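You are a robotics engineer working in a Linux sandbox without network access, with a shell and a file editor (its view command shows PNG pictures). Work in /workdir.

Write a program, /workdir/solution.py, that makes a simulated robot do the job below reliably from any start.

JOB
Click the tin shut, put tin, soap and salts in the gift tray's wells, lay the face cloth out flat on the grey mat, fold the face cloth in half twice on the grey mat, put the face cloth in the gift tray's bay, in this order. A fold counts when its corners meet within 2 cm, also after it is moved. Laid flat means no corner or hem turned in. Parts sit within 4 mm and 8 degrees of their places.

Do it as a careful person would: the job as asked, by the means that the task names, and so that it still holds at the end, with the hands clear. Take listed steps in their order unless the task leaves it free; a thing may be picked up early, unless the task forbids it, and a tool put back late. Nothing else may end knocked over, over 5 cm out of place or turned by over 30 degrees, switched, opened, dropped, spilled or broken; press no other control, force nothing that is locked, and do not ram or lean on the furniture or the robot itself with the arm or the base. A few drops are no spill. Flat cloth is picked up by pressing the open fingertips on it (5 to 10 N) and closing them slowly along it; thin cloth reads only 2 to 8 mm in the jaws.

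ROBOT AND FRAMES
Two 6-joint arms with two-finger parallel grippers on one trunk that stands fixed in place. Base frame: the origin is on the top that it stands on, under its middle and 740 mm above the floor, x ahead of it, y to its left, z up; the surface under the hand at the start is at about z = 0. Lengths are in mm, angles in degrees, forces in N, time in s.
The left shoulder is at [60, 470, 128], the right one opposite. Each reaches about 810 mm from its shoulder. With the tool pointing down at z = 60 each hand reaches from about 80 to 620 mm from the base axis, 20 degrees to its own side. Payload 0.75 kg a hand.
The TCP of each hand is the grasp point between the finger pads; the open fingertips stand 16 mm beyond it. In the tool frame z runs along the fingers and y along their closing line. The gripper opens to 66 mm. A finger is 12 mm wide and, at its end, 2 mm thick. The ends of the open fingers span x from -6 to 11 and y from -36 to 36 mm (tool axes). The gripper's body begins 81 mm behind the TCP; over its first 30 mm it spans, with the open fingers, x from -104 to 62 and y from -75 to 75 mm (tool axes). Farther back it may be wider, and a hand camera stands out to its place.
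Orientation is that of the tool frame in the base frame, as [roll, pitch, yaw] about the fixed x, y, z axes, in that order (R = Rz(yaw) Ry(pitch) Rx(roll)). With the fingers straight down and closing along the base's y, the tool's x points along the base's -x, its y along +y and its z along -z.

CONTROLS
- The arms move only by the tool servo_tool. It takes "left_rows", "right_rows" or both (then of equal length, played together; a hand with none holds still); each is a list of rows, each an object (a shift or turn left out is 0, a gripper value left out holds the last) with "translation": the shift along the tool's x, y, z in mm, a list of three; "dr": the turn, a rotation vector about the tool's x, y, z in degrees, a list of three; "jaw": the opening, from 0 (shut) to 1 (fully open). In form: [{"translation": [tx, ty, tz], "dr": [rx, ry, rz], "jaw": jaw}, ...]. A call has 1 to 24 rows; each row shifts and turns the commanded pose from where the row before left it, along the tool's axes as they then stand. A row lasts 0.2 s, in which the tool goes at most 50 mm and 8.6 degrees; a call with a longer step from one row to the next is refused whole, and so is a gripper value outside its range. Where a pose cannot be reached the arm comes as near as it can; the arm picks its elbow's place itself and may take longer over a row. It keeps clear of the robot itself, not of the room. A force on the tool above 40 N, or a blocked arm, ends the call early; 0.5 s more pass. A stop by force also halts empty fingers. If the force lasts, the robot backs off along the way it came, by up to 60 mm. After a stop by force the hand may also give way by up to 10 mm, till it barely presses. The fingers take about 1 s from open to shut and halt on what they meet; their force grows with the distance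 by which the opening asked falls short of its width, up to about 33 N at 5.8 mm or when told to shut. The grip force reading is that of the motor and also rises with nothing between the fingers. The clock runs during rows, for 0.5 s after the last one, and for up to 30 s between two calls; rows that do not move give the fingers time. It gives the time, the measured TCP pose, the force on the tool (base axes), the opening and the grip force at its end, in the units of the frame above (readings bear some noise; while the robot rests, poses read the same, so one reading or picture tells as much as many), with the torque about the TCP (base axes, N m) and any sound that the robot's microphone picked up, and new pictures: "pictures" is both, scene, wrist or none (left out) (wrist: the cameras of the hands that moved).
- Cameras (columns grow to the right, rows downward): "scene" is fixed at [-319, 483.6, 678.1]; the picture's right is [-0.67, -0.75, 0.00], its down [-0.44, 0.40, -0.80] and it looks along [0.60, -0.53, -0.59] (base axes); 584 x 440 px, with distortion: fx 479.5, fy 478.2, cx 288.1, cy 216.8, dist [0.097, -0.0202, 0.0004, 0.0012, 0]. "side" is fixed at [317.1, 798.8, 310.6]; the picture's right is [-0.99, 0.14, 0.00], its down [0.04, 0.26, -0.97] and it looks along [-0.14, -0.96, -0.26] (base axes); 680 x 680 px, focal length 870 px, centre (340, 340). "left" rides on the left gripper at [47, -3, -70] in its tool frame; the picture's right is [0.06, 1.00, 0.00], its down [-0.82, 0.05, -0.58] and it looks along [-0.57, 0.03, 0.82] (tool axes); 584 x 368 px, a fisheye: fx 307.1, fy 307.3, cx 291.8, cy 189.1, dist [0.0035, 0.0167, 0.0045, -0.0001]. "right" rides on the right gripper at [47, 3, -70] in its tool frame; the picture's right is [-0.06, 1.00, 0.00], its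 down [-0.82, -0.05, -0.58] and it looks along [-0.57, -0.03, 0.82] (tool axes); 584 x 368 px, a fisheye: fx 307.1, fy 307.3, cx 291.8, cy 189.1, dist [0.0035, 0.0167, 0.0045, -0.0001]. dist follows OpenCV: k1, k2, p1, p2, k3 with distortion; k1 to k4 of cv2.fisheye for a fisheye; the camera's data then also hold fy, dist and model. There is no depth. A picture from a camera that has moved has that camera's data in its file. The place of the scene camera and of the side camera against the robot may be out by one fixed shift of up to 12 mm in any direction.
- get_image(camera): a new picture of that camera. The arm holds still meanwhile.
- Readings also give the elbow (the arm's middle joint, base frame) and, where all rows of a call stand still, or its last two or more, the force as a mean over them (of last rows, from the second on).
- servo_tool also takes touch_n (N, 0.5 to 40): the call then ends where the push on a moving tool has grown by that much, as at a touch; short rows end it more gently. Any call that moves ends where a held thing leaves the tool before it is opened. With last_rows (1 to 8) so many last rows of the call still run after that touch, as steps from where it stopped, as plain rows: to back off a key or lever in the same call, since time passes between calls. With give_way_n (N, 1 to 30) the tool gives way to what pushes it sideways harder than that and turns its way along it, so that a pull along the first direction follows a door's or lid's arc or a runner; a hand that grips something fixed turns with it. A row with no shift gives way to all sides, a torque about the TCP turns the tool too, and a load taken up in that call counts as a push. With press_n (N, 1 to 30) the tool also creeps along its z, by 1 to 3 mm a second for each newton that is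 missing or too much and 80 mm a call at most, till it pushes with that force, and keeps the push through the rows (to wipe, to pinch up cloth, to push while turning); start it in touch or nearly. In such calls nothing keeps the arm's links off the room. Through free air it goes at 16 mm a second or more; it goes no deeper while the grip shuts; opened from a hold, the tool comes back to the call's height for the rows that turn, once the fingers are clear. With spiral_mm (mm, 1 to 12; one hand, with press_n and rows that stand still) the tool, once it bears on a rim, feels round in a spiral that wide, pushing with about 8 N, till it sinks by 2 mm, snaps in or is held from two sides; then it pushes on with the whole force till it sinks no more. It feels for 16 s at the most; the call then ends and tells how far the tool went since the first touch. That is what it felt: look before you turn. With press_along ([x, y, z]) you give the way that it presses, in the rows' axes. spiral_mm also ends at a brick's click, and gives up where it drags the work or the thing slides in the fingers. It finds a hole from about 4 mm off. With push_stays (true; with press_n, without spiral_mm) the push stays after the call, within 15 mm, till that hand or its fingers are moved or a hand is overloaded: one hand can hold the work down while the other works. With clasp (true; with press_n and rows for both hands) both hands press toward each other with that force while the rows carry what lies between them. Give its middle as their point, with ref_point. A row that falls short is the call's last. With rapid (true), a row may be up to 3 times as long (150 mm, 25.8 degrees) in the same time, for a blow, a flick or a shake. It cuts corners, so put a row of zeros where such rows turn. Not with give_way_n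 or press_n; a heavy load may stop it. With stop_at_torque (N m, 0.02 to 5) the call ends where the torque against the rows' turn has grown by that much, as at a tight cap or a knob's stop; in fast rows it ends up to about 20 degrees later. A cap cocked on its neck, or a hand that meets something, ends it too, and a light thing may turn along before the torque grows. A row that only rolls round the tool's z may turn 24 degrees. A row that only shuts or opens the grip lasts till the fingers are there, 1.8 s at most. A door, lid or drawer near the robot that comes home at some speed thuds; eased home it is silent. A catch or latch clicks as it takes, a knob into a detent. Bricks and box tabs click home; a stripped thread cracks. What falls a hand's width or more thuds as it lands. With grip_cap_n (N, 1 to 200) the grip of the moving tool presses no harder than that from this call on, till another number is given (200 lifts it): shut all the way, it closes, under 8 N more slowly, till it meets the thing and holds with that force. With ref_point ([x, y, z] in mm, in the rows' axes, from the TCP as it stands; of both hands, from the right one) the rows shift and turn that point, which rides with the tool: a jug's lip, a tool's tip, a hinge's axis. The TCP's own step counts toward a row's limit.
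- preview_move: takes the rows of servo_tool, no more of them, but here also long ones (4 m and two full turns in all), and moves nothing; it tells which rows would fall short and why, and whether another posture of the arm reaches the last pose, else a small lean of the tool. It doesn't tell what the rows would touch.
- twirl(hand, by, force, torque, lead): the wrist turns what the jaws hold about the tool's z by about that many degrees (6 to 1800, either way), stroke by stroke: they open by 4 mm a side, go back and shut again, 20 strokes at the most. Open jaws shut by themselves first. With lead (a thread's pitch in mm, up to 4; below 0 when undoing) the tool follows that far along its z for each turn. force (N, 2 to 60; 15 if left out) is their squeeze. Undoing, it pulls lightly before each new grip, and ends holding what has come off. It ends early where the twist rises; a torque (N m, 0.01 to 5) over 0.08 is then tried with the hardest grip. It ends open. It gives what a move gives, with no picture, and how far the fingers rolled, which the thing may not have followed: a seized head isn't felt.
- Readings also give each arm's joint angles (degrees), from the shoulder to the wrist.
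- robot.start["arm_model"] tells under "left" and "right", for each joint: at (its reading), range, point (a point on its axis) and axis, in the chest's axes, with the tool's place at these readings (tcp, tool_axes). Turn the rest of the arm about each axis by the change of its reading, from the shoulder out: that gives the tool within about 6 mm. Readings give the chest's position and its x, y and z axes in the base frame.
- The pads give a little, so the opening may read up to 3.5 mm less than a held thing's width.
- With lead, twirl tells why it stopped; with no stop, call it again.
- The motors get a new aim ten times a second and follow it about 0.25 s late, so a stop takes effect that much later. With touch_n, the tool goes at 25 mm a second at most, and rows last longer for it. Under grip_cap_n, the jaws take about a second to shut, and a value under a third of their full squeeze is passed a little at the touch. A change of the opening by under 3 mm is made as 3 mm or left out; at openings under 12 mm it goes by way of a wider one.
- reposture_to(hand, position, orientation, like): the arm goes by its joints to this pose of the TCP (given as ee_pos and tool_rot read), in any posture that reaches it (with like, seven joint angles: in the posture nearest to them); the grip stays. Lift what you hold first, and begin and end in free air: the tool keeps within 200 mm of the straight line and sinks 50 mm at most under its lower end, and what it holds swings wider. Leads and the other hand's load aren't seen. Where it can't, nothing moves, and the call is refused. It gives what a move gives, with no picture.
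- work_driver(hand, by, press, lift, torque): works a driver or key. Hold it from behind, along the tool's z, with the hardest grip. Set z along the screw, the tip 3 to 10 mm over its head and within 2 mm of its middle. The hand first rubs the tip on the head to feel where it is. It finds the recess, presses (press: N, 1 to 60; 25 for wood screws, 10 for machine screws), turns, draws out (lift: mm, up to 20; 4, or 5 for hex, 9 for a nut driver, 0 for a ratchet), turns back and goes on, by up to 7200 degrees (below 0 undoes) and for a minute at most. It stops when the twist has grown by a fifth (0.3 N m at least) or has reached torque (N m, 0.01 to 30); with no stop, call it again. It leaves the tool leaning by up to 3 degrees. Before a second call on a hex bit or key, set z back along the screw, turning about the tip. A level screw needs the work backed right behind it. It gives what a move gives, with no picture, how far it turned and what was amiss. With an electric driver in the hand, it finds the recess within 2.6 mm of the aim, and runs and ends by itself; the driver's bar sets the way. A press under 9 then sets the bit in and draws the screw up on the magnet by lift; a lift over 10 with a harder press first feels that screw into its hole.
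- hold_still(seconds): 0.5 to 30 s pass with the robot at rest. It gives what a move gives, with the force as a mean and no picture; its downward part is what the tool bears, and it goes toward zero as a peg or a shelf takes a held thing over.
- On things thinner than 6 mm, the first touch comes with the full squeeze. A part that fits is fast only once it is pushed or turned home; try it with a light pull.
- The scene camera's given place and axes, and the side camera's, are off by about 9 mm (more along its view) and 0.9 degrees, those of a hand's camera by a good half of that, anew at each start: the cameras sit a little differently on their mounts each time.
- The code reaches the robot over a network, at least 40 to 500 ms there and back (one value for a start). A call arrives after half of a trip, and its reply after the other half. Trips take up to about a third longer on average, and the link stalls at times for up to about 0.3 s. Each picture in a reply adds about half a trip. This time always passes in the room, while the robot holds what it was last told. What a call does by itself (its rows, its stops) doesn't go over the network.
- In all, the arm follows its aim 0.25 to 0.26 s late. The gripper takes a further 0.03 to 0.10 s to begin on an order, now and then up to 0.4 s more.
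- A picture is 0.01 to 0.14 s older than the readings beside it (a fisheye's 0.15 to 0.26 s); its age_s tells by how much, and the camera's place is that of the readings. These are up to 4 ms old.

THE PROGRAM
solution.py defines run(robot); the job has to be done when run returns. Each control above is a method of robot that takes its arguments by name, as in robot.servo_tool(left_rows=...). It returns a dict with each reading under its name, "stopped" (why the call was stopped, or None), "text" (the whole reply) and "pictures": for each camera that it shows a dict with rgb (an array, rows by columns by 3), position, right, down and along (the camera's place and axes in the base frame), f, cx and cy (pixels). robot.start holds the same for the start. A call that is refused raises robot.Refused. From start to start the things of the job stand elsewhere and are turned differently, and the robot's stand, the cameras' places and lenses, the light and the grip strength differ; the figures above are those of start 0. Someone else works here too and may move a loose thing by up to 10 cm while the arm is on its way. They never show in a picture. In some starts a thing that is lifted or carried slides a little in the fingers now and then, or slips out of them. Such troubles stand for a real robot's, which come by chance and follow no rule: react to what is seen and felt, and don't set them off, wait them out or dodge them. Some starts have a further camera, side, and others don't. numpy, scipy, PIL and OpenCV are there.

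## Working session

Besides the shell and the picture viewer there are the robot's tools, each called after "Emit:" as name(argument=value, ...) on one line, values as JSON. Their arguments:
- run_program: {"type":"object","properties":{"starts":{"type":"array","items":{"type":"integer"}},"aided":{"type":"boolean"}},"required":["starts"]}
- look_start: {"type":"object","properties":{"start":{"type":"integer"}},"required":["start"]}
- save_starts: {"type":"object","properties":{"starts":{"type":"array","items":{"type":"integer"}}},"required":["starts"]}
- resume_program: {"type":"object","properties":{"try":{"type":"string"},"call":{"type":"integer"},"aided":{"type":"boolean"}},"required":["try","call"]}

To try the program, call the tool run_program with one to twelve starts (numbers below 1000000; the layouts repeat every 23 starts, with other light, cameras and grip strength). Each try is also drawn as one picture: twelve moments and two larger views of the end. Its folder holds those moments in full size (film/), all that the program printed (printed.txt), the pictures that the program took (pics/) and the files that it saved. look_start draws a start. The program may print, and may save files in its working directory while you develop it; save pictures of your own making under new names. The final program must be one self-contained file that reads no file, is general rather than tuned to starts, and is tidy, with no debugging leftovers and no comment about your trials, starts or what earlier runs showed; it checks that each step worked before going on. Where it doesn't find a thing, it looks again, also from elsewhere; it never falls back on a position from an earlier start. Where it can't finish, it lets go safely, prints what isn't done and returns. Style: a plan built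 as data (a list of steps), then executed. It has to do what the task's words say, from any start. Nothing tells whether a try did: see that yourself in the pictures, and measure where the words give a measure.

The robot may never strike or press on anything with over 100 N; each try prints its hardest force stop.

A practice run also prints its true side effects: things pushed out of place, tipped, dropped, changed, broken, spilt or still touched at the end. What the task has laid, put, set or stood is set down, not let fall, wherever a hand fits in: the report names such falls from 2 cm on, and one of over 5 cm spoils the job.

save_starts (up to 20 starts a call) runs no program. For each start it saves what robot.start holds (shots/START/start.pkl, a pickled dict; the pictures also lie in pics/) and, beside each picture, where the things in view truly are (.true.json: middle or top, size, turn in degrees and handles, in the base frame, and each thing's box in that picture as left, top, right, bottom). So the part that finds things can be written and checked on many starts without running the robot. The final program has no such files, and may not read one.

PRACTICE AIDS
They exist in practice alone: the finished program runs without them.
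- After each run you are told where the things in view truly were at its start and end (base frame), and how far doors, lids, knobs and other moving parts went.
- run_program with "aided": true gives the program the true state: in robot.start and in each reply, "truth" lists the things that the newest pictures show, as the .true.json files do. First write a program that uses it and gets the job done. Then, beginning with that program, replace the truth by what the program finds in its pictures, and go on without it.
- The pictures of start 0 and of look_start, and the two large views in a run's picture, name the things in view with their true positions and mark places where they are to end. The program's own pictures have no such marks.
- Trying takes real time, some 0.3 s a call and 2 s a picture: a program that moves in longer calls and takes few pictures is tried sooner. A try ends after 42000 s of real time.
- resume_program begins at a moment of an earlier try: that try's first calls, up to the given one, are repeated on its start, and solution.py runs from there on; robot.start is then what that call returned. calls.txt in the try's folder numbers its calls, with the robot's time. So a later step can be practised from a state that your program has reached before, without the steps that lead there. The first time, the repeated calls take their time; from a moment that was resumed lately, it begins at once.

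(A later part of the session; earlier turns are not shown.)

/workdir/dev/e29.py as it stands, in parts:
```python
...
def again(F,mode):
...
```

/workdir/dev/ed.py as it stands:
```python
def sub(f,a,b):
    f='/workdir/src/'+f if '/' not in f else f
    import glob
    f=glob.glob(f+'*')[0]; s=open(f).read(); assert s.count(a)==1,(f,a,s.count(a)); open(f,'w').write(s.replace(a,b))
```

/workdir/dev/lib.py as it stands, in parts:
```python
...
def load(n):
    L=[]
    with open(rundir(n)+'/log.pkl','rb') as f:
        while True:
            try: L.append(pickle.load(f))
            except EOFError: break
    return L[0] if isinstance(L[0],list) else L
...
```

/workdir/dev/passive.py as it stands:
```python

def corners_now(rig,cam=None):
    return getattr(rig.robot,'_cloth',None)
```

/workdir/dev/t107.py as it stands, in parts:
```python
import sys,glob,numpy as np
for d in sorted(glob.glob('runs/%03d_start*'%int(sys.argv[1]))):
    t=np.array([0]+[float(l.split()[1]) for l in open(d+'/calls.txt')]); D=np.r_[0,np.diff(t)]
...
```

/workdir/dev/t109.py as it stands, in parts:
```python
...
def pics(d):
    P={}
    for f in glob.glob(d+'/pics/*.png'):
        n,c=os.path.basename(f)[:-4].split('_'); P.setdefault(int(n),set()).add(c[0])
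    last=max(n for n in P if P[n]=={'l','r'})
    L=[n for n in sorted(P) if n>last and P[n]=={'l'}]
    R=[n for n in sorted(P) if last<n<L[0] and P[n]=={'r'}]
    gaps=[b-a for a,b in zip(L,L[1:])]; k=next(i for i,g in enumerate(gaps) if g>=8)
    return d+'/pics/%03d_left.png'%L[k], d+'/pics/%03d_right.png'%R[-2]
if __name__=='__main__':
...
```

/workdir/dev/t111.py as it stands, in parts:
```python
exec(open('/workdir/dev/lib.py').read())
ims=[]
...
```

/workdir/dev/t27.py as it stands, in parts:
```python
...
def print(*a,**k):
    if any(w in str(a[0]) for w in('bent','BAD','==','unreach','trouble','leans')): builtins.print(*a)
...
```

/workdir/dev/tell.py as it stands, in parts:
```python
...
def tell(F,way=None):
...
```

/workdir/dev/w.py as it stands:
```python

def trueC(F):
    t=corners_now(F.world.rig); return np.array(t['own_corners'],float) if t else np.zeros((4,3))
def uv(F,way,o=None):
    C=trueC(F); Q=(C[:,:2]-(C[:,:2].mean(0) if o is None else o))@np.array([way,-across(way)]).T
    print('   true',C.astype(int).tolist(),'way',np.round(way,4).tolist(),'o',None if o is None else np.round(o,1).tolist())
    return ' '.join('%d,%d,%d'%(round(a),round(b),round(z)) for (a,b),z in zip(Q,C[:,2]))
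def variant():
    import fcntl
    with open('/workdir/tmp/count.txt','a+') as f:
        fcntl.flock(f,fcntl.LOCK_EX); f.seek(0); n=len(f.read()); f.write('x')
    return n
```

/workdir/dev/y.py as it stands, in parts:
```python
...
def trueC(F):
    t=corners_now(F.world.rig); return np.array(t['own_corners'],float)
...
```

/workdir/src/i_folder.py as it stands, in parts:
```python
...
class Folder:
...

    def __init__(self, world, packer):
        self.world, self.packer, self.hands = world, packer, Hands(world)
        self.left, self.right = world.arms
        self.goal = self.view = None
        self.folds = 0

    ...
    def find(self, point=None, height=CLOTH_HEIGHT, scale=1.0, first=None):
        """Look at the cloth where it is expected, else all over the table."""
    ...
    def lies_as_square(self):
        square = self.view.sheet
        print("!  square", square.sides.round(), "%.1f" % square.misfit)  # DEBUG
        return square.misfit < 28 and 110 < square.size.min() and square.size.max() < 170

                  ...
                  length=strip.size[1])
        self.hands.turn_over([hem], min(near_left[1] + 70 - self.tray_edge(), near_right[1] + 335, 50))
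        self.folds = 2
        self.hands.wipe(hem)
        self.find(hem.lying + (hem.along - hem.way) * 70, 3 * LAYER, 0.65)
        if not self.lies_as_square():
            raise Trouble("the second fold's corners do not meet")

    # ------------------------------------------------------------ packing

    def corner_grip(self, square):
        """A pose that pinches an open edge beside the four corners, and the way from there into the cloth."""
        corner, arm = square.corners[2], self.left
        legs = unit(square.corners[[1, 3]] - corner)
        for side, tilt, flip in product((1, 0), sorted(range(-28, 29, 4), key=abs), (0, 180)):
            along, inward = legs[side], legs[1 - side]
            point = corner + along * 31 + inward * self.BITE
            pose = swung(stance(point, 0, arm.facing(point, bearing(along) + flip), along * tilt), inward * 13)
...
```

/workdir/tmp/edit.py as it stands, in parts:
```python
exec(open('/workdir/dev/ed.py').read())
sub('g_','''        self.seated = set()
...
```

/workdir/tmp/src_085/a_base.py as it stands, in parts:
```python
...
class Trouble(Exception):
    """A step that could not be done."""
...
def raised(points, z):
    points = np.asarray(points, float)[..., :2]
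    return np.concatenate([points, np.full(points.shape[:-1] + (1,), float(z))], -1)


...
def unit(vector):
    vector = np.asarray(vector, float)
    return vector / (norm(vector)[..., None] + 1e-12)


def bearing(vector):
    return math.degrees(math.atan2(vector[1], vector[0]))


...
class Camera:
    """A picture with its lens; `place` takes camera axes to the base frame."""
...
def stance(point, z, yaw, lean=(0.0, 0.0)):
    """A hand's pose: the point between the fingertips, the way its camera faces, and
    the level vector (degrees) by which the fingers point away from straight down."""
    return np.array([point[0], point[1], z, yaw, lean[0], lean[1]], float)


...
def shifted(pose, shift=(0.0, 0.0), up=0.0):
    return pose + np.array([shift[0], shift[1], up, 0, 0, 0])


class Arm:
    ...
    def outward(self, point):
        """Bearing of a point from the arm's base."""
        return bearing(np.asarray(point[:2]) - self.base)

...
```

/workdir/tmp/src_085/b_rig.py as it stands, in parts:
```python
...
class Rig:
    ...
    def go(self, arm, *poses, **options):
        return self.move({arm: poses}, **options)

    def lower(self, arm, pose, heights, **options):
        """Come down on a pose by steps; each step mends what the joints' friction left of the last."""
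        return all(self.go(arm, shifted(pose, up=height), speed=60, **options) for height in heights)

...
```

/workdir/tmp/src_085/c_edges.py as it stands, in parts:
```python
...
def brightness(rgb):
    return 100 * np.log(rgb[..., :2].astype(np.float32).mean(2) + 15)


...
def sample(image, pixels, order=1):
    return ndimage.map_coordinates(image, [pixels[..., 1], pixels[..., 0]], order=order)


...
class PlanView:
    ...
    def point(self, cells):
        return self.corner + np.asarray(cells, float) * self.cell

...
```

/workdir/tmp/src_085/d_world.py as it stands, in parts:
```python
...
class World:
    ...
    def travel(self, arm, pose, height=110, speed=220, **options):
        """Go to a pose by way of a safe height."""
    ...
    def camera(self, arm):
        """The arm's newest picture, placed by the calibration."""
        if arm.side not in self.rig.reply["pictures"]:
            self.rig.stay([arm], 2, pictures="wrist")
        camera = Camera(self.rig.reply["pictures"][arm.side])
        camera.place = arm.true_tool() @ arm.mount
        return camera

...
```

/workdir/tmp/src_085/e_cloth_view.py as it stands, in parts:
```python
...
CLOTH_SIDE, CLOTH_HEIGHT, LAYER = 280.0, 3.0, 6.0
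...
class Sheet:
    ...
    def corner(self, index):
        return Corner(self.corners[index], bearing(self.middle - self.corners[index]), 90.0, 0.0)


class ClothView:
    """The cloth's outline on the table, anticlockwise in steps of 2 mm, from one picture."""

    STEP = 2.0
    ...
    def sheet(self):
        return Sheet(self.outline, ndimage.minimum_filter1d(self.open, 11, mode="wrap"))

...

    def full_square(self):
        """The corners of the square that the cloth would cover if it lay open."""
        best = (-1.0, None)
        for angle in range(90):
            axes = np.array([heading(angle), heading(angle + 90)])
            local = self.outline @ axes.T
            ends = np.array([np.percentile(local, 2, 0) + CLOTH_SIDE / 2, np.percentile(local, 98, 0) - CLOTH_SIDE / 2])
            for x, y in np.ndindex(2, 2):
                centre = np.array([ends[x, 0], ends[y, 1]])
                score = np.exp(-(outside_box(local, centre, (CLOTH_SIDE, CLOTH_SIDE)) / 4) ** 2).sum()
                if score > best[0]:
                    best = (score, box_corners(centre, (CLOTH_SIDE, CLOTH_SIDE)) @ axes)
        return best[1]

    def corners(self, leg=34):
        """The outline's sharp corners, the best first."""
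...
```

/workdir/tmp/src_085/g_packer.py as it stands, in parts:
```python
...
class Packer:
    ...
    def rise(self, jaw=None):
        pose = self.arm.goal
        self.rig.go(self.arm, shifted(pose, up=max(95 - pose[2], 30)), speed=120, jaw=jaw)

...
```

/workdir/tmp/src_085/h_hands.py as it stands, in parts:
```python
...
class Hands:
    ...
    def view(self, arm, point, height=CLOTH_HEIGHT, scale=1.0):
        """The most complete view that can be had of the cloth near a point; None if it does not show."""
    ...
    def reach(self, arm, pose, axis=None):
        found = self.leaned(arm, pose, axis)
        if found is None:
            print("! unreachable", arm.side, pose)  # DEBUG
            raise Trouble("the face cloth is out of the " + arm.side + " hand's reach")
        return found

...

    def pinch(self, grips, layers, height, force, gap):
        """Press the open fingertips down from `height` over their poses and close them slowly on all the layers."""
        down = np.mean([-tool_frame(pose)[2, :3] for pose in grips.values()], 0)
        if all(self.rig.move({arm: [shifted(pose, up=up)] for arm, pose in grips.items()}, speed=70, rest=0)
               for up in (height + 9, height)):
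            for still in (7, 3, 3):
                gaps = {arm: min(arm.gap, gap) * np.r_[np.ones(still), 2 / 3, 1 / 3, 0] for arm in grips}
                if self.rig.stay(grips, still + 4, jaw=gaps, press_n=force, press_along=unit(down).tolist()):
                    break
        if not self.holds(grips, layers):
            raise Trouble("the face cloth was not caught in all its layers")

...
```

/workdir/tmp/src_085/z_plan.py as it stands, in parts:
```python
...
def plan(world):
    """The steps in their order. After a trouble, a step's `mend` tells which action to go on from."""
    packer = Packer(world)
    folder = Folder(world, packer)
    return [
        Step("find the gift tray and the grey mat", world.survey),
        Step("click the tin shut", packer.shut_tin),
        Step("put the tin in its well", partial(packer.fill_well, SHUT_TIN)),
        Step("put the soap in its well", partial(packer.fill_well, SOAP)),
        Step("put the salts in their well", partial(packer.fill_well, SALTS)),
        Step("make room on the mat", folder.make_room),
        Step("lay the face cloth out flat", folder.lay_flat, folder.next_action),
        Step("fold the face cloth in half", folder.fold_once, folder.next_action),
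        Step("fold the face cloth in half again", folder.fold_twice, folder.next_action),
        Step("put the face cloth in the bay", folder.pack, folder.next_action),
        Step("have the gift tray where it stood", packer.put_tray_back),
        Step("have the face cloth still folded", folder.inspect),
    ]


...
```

Emit:
resume_program(try="084_start527", call=161, aided=true)

```text
start 527: the program ran to its end; ended at 594 s after 49 calls; force stops 0; side effects: none; picture: runs/093_start527/film.png
truly, at the start (base frame, mm): scrub tin middle [278.0, 207.0, 23.0], turned -171.0 degrees; soap bar middle [167.0, 285.0, 20.0], turned -179.0 degrees; bath salt tube middle [180.0, 190.0, 37.0], turned -171.0 degrees; tin lid middle [261.0, 302.0, 12.0], turned -171.0 degrees; face cloth middle [271.0, -425.0, 22.0], its own corners [[253.0, -497.0, 7.0], [325.0, -427.0, 3.0], [278.0, -285.0, 3.0], [186.0, -492.0, 5.0]], 33% lying open; grey mat top [135.0, -160.0, 0.0], turned 90.0 degrees; gift tray's bay top [221.0, 252.0, 6.0], turned -171.0 degrees; gift tray middle [227.0, 211.0, 12.0], turned -171.0 degrees; cotton bud pot middle [625.0, -430.0, 48.0], turned -75.0 degrees
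truly, at the end (base frame, mm): scrub tin middle [309.0, 117.0, 29.0], turned -178.0 degrees; soap bar middle [237.0, 105.0, 28.0], turned -171.0 degrees; bath salt tube middle [167.0, 95.0, 37.0], turned -173.0 degrees; tin lid middle [309.0, 117.0, 44.0], turned -171.0 degrees; face cloth middle [155.0, -115.0, 12.0], its own corners [[82.0, -81.0, 27.0], [74.0, -65.0, 18.0], [74.0, -65.0, 11.0], [70.0, -73.0, 7.0]], 27% lying open; grey mat top [135.0, -160.0, 0.0], turned 90.0 degrees; gift tray's bay top [221.0, 252.0, 6.0], turned -171.0 degrees; gift tray middle [227.0, 211.0, 12.0], turned -171.0 degrees
wall 182 s | !  before <4:23 al[-14   6   6   0] ac[10 -1 -1 -8] z[28 18 11  7] top55> / !  after <4:23 al[-13   6   6   0] ac[10 -1 -1 -8] z[28 18 11  7] top44> [0. 0.] / !  z27-23 <4:19 al[-11   6   6   0] ac[ 8  0  0 -8] z[27 18 11  7] top44> [159. -64.] / !  z28-23 <4:19 al[-10   6   6   0] ac[ 8  0  0 -8] z[27 18 11  7] top44> [159. -64.] / !  z25-21 <4:18 al[-10   6   6  -1] ac[ 8  0  0 -6] z[27 18 11  7] top43> [151. -57.] / !  z24-21 <4:17 al[-10   6   6   0] ac[ 6  0  0 -6] z[27 18 11  7] top42> [140. -44.] / !  z26-21 <4:17 al[-9  6  6 -2] ac[ 8 -1 -1 -5] z[27 18 11  7] top39> [ 74. -65.] / !  z26-23 <4:18 al[-10   6   6  -2] ac[ 7 -1 -1 -5] z[27 18 11  7] top38> [ 74. -65.]
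```

```bash
cd /workdir && grep -n "^def sample" -A8 src/c_edges.py; grep -n "^def brightness" -A4 src/*.py; grep -n "^def clear_mask" -A14 src/*.py; python3 - <<'E'
exec(open('/workdir/dev/ed.py').read())
sub('e_', '''    def full_square(self):''', '''    def dog_eared(self):
        """Whether a corner is rolled back over the twice-folded cloth: its edges cast lines of shadow on the top."""
        spots = self.sheet.from_open_corner(np.mgrid[25:121, 35:126].T)
        pixels = self.camera.pixels(raised(spots.reshape(-1, 2), 5 * LAYER))
        shade, clear = (sample(image.astype(np.float32), pixels).reshape(spots.shape[:2])
                        for image in (self.camera.rgb[..., 1], self.clear))
        shade = ndimage.gaussian_filter(np.log(shade + 10), 1.5)
        lines = (ndimage.grey_closing(shade, 17) - shade) * (ndimage.minimum_filter(clear, 9) > 0.99)
        print("!  lines %.3f" % np.percentile(lines[8:-8, 8:-8], 98))  # DEBUG
        return np.percentile(lines[8:-8, 8:-8], 98) > 0.08

    def full_square(self):''')
sub('e_', '''bearing(self.middle - self.corners[index]), 90.0, 0.0)
''', '''bearing(self.middle - self.corners[index]), 90.0, 0.0)

    def from_open_corner(self, offsets):
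        """Points at these distances ahead and to the right of the near left corner."""
        return self.corners[2] + np.asarray(offsets) @ unit(self.corners[[1, 3]] - self.corners[2])
''')
E
cat > dev/t112.py <<'E'
exec(open('/workdir/dev/lib.py').read())
import io,contextlib
from PIL import Image
def cam(f):
    j=json.load(open(f[:-4]+'.json')); j['rgb']=np.array(Image.open(f).convert('RGB')); return Camera(j)
res=[]
for d in sorted(sum((glob.glob('runs/%03d_start*'%r) for r in (73,74,75,76,80,81,82,83,84,85)),[])):
    P={}
    for f in glob.glob(d+'/pics/*.png'):
        n,c=os.path.basename(f)[:-4].split('_')
        if c in('left','right'): P.setdefault(int(n),set()).add(c[0])
    try:
        last=max(n for n in P if P[n]=={'r'} and n<max(P)-12); R=[n for n in sorted(P) if n<=last and P[n]=={'r'}][-2:]
        a,b=(cam(d+'/pics/%03d_right.png'%n) for n in R)
        darker=cv2.GaussianBlur(brightness(a.rgb)-brightness(b.rgb),(0,0),1.5)>30
        hidden=ndimage.binary_dilation(ndimage.binary_opening(darker,iterations=2),iterations=4); b.rgb=np.where(hidden[...,None],a.rgb,b.rgb)
        v=ClothView(b,18); o=io.StringIO()
        with contextlib.redirect_stdout(o): v.dog_eared()
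        res.append((float(o.getvalue().split()[-1]),d[5:].replace('_start',':'),int(v.sheet.size.max())))
    except Exception as e: print(d,repr(e)[:50])
res.sort(reverse=True); print(res[:16]); print(len(res),np.percentile([r[0] for r in res],[10,50,80]))
E
python3 dev/t112.py
```

```text
79:def sample(image, pixels, order=1):
80-    return ndimage.map_coordinates(image, [pixels[..., 1], pixels[..., 0]], order=order)
81-
82-
83-def feel_edges(signal, clear, pixels, normals, reach):
84-    """For each pixel the steepest rise of the signal along its normal: the place and a weight."""
85-    steps = np.arange(-reach - 1, reach + 1.01, 0.5)
86-    line = pixels[:, None] + steps[None, :, None] * normals[:, None]
87-    values = np.mean([sample(signal, line + side * across(normals)[:, None]) for side in (-1.5, 0, 1.5)], 0)
src/c_edges.py:28:def brightness(rgb):
src/c_edges.py-29-    return 100 * np.log(rgb[..., :2].astype(np.float32).mean(2) + 15)
src/c_edges.py-30-
src/c_edges.py-31-
src/c_edges.py-32-def warmth(rgb):
src/c_edges.py:37:def clear_mask(rgb, margin=4, surely=False):
src/c_edges.py-38-    """Where a picture shows the scene, clear of the picture's border and of the robot's dark parts."""
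src/c_edges.py-39-    smooth = cv2.GaussianBlur(rgb, (0, 0), 1.2).astype(np.float32)
src/c_edges.py-40-    top = smooth.max(2)
src/c_edges.py-41-    dark = (top < 0.4 * np.percentile(top, 90)) & (smooth[..., 0] - smooth[..., 2] < 6 + 0.3 * top)
src/c_edges.py-42-    robot = cv2.morphologyEx((dark > surely).astype(np.uint8), cv2.MORPH_OPEN, np.ones((7, 7), np.uint8))
src/c_edges.py-43-    return ndimage.binary_erosion(np.pad(robot == 0, 1), np.ones((3, 3)), margin)[1:-1, 1:-1]
src/c_edges.py-44-
src/c_edges.py-45-
src/c_edges.py-46-def pinkness(rgb):
src/c_edges.py-47-    """About 0.4 on the face cloth, 0 on grey and below 0 on wood; made up for where red is overexposed."""
src/c_edges.py-48-    red, green, blue = np.moveaxis(np.log(cv2.GaussianBlur(rgb.astype(np.float32), (0, 0), 0.8) + 8), -1, 0)
src/c_edges.py-49-    overexposed = np.clip((np.exp(red) - 246) / 12, 0, 1)
src/c_edges.py-50-    return np.minimum(red - 2 * green + blue, 1.5 * (red - blue)) * (1 + 2 * overexposed)
src/c_edges.py-51-
runs/080_start429 ValueError('max() iterable argument is empty')
[(0.357, '073:348', 142), (0.351, '084:527', 147), (0.337, '083:502', 152), (0.323, '084:550', 149), (0.296, '082:462', 152), (0.295, '085:703', 146), (0.123, '076:407', 147), (0.104, '074:382', 145), (0.063, '082:466', 150), (0.06, '082:472', 142), (0.052, '081:456', 142), (0.052, '076:406', 139), (0.051, '083:477', 138), (0.048, '076:403', 146), (0.047, '076:411', 140), (0.047, '075:394', 141)]
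115 [0.03 0.04 0.04]
```

```bash
cd /workdir && python3 - <<'E'
exec(open('/workdir/dev/ed.py').read())
sub('e_', '98) > 0.08', '98) > 0.2')
sub('h_', '''    def pinch(self, grips, layers, height, force, gap):''', '''    def stroke(self, arm, lines, lean=0):
        """Pass shut fingertips along each line of points in space, without pressing."""
        for line in lines:
            way = unit(line[-1, :2] - line[0, :2])
            poses = [self.reach(arm, stance(point, point[2], arm.outward(line[0]), way * lean)) for point in line]
            self.world.travel(arm, shifted(poses[0], up=30), height=line[0, 2] + 30, jaw=0, rest=0)
            if self.rig.lower(arm, poses[0], (8, 0), rest=0):
                self.rig.go(arm, *poses[1:], speed=45)
            self.rise([arm])
            print("!  stroked", tell(self, getattr(self, "way", None)), trueC(self)[2, :2].round())  # DEBUG

    def pinch(self, grips, layers, height, force, gap):''')
sub('i_', '''
    def __init__(self, world, packer):''', '''    TURNING_OUT = [[(28, 112, 33), (80, 68, 34), (128, 26, 44)]]
    SMOOTHING = [[(85, 85, 27), (22, 22, 24)], [(85, 85, 25.5), (22, 22, 22.5)]]

    def __init__(self, world, packer):''')
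sub('i_', '''    # ------------------------------------------------------------ packing
''', '''    def stroke_top(self, lines, lean=0):
        """Stroke the folded cloth along lines that are given from its open corner, and look at it again."""
        square, lines = self.view.sheet, np.array(lines)
        self.hands.stroke(self.right, np.dstack([square.from_open_corner(lines[..., :2]), lines[..., 2]]), lean)
        self.find(square.middle, 3 * LAYER, 0.65)
        if not self.lies_as_square():
            raise Trouble("the second fold has come apart")

    def neaten(self):
        """Turn out a corner that is rolled back, then stroke the top layer's slack toward the open corner."""
        for _ in range(3):
            if not self.view.dog_eared():
                return self.stroke_top(self.SMOOTHING)
            self.stroke_top(self.TURNING_OUT, 25)
        raise Trouble("a corner of the face cloth stays rolled back")

    # ------------------------------------------------------------ packing
''')
sub('z_', '''        Step("put the face cloth in the bay"''', '''        Step("smooth the folded face cloth", folder.neaten, folder.next_action),
        Step("put the face cloth in the bay"''')
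E
sed -n 82,91p src/d_world.py; cat dev/e28.py
```

```text
    def travel(self, arm, pose, height=110, speed=220, **options):
        """Go to a pose by way of a safe height."""
        path = []
        if norm(pose[:2] - arm.goal[:2]) > 30:
            first, last = (shifted(end, up=max(height - end[2], 0)) for end in (arm.goal, pose))
            count = math.ceil(max(norm((last - first)[:3]) / 88, norm((last - first)[3:]) / 21))
            shares = np.linspace(0, 1, count + 1)[int(arm.goal[2] >= height):count + int(pose[2] < height)]
            path = [self.within_reach(arm, first + (last - first) * share) for share in shares]
        return self.rig.go(arm, *path, pose, speed=speed, **options)


_plan=plan
def plan(W):
    steps=_plan(W); F=steps[6].action.__self__; n=variant(); print('! V',n,*VARY(n)); out=[]
    for k,name in ((6,'lay_flat'),(7,'fold_once'),(8,'fold_twice'),(9,'pack')):
        def wrapped(k=k,f=getattr(F,name)):
            snap(F,str(k)); print('! step',f.__name__[:3],'%.0f'%W.rig.reply['time_s']) if k==6 else 0; f()
        setattr(F,name,wrapped); steps[k]=steps[k]._replace(action=wrapped)
    return steps
VARY=lambda n:()
ECHO=0
```

```bash
cd /workdir && ls src dev | head -250 && cat dev/e28.py && cat dev/pbuild.sh dev/final.sh
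```

```text
dev:
addrun.py
build.sh
cals.json
cals.py
dry.py
e1.py
e10.py
e11.py
e12.py
e13.py
e14.py
e15.py
e16.py
e17.py
e18.py
e19.py
e2.py
e20.py
e21.py
e22.py
e23.py
e24.py
e25.py
e26.py
e27.py
e28.py
e29.py
e3.py
e30.py
e31.py
e32.py
e33.py
e4.py
e5.py
e6.py
e7.py
e8.py
e9.py
ed.py
ends.py
final.sh
geo.py
kin.py
lib.py
logwrap.py
matfit.py
mkcal.py
mkrs.py
montage.py
passive.py
pbuild.sh
pics.py
rp.py
rs.py
seq.py
snap.py
stage.py
sum.py
t1.py
t10.py
t100.py
t101.py
t102.py
t103.py
t104.py
t105.py
t106.py
t107.py
t108.py
t109.py
t11.py
t110.py
t111.py
t112.py
t12.py
t13.py
t14.py
t15.py
t16.py
t17.py
t18.py
t19.py
t2.py
t20.py
t21.py
t22.py
t23.py
t24.py
t25.py
t26.py
t27.py
t28.py
t29.py
t3.py
t30.py
t31.py
t32.py
t33.py
t34.py
t35.py
t36.py
t37.py
t38.py
t39.py
t4.py
t40.py
t41.py
t42.py
t43.py
t44.py
t45.py
t46.py
t47.py
t48.py
t49.py
t5.py
t50.py
t51.py
t52.py
t53.py
t54.py
t55.py
t56.py
t57.py
t58.py
t59.py
t6.py
t60.py
t61.py
t62.py
t63.py
t64.py
t65.py
t66.py
t67.py
t68.py
t69.py
t7.py
t70.py
t71.py
t72.py
t73.py
t74.py
t75.py
t76.py
t77.py
t78.py
t79.py
t8.py
t80.py
t81.py
t82.py
t83.py
t84.py
t85.py
t86.py
t87.py
t88.py
t89.py
t9.py
t90.py
t91.py
t92.py
t93.py
t94.py
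t95.py
t96.py
tags.py
tell.py
trayfit.py
u.py
v.py
w.py
x.py
x33.sh
xlib.py
y.py

src:
a_base.py
b_rig.py
c_edges.py
d_world.py
e_cloth_view.py
f_parts_view.py
g_packer.py
h_hands.py
i_folder.py
z_plan.py

_plan=plan
def plan(W):
    steps=_plan(W); F=steps[6].action.__self__; n=variant(); print('! V',n,*VARY(n)); out=[]
    for k,name in ((6,'lay_flat'),(7,'fold_once'),(8,'fold_twice'),(9,'pack')):
        def wrapped(k=k,f=getattr(F,name)):
            snap(F,str(k)); print('! step',f.__name__[:3],'%.0f'%W.rig.reply['time_s']) if k==6 else 0; f()
        setattr(F,name,wrapped); steps[k]=steps[k]._replace(action=wrapped)
    return steps
VARY=lambda n:()
ECHO=0
#!/bin/bash
# aided build that only listens to the truth (no extra calls): same timing as the final program
cd /workdir; : > tmp/count.txt; dev/build.sh dev/tell.py dev/passive.py dev/w.py dev/snap.py src/z_plan.py dev/e28.py "$@"
#!/bin/bash
# the self-contained program: no DEBUG lines, no wrapper
cd /workdir
cat src/[a-z]_*.py | grep -v '# DEBUG$' | sed 's/print("! /print("/' > solution.py
python3 -c "import ast;ast.parse(open('solution.py').read())" && wc -l solution.py && grep -n 'print(' solution.py
```

```bash
cd /workdir && wc -l src/* && diff -r tmp/src_085 src
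```

```text
   298 src/a_base.py
    95 src/b_rig.py
   229 src/c_edges.py
   252 src/d_world.py
   196 src/e_cloth_view.py
   149 src/f_parts_view.py
   395 src/g_packer.py
   310 src/h_hands.py
   335 src/i_folder.py
    61 src/z_plan.py
  2320 total
diff -r tmp/src_085/e_cloth_view.py src/e_cloth_view.py
61a62,65
>     def from_open_corner(self, offsets):
>         """Points at these distances ahead and to the right of the near left corner."""
>         return self.corners[2] + np.asarray(offsets) @ unit(self.corners[[1, 3]] - self.corners[2])
> 
147a152,162
> 
>     def dog_eared(self):
>         """Whether a corner is rolled back over the twice-folded cloth: its edges cast lines of shadow on the top."""
>         spots = self.sheet.from_open_corner(np.mgrid[25:121, 35:126].T)
>         pixels = self.camera.pixels(raised(spots.reshape(-1, 2), 5 * LAYER))
>         shade, clear = (sample(image.astype(np.float32), pixels).reshape(spots.shape[:2])
>                         for image in (self.camera.rgb[..., 1], self.clear))
>         shade = ndimage.gaussian_filter(np.log(shade + 10), 1.5)
>         lines = (ndimage.grey_closing(shade, 17) - shade) * (ndimage.minimum_filter(clear, 9) > 0.99)
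>         print("!  lines %.3f" % np.percentile(lines[8:-8, 8:-8], 98))  # DEBUG
>         return np.percentile(lines[8:-8, 8:-8], 98) > 0.2
diff -r tmp/src_085/h_hands.py src/h_hands.py
187a188,198
>     def stroke(self, arm, lines, lean=0):
>         """Pass shut fingertips along each line of points in space, without pressing."""
>         for line in lines:
>             way = unit(line[-1, :2] - line[0, :2])
>             poses = [self.reach(arm, stance(point, point[2], arm.outward(line[0]), way * lean)) for point in line]
>             self.world.travel(arm, shifted(poses[0], up=30), height=line[0, 2] + 30, jaw=0, rest=0)
>             if self.rig.lower(arm, poses[0], (8, 0), rest=0):
>                 self.rig.go(arm, *poses[1:], speed=45)
>             self.rise([arm])
>             print("!  stroked", tell(self, getattr(self, "way", None)), trueC(self)[2, :2].round())  # DEBUG
> 
diff -r tmp/src_085/i_folder.py src/i_folder.py
12a13,14
>     TURNING_OUT = [[(28, 112, 33), (80, 68, 34), (128, 26, 44)]]
>     SMOOTHING = [[(85, 85, 27), (22, 22, 24)], [(85, 85, 25.5), (22, 22, 22.5)]]
251a254,269
> 
>     def stroke_top(self, lines, lean=0):
>         """Stroke the folded cloth along lines that are given from its open corner, and look at it again."""
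>         square, lines = self.view.sheet, np.array(lines)
>         self.hands.stroke(self.right, np.dstack([square.from_open_corner(lines[..., :2]), lines[..., 2]]), lean)
>         self.find(square.middle, 3 * LAYER, 0.65)
>         if not self.lies_as_square():
>             raise Trouble("the second fold has come apart")
> 
>     def neaten(self):
>         """Turn out a corner that is rolled back, then stroke the top layer's slack toward the open corner."""
>         for _ in range(3):
>             if not self.view.dog_eared():
>                 return self.stroke_top(self.SMOOTHING)
>             self.stroke_top(self.TURNING_OUT, 25)
>         raise Trouble("a corner of the face cloth stays rolled back")
diff -r tmp/src_085/z_plan.py src/z_plan.py
23a24
>         Step("smooth the folded face cloth", folder.neaten, folder.next_action),
```

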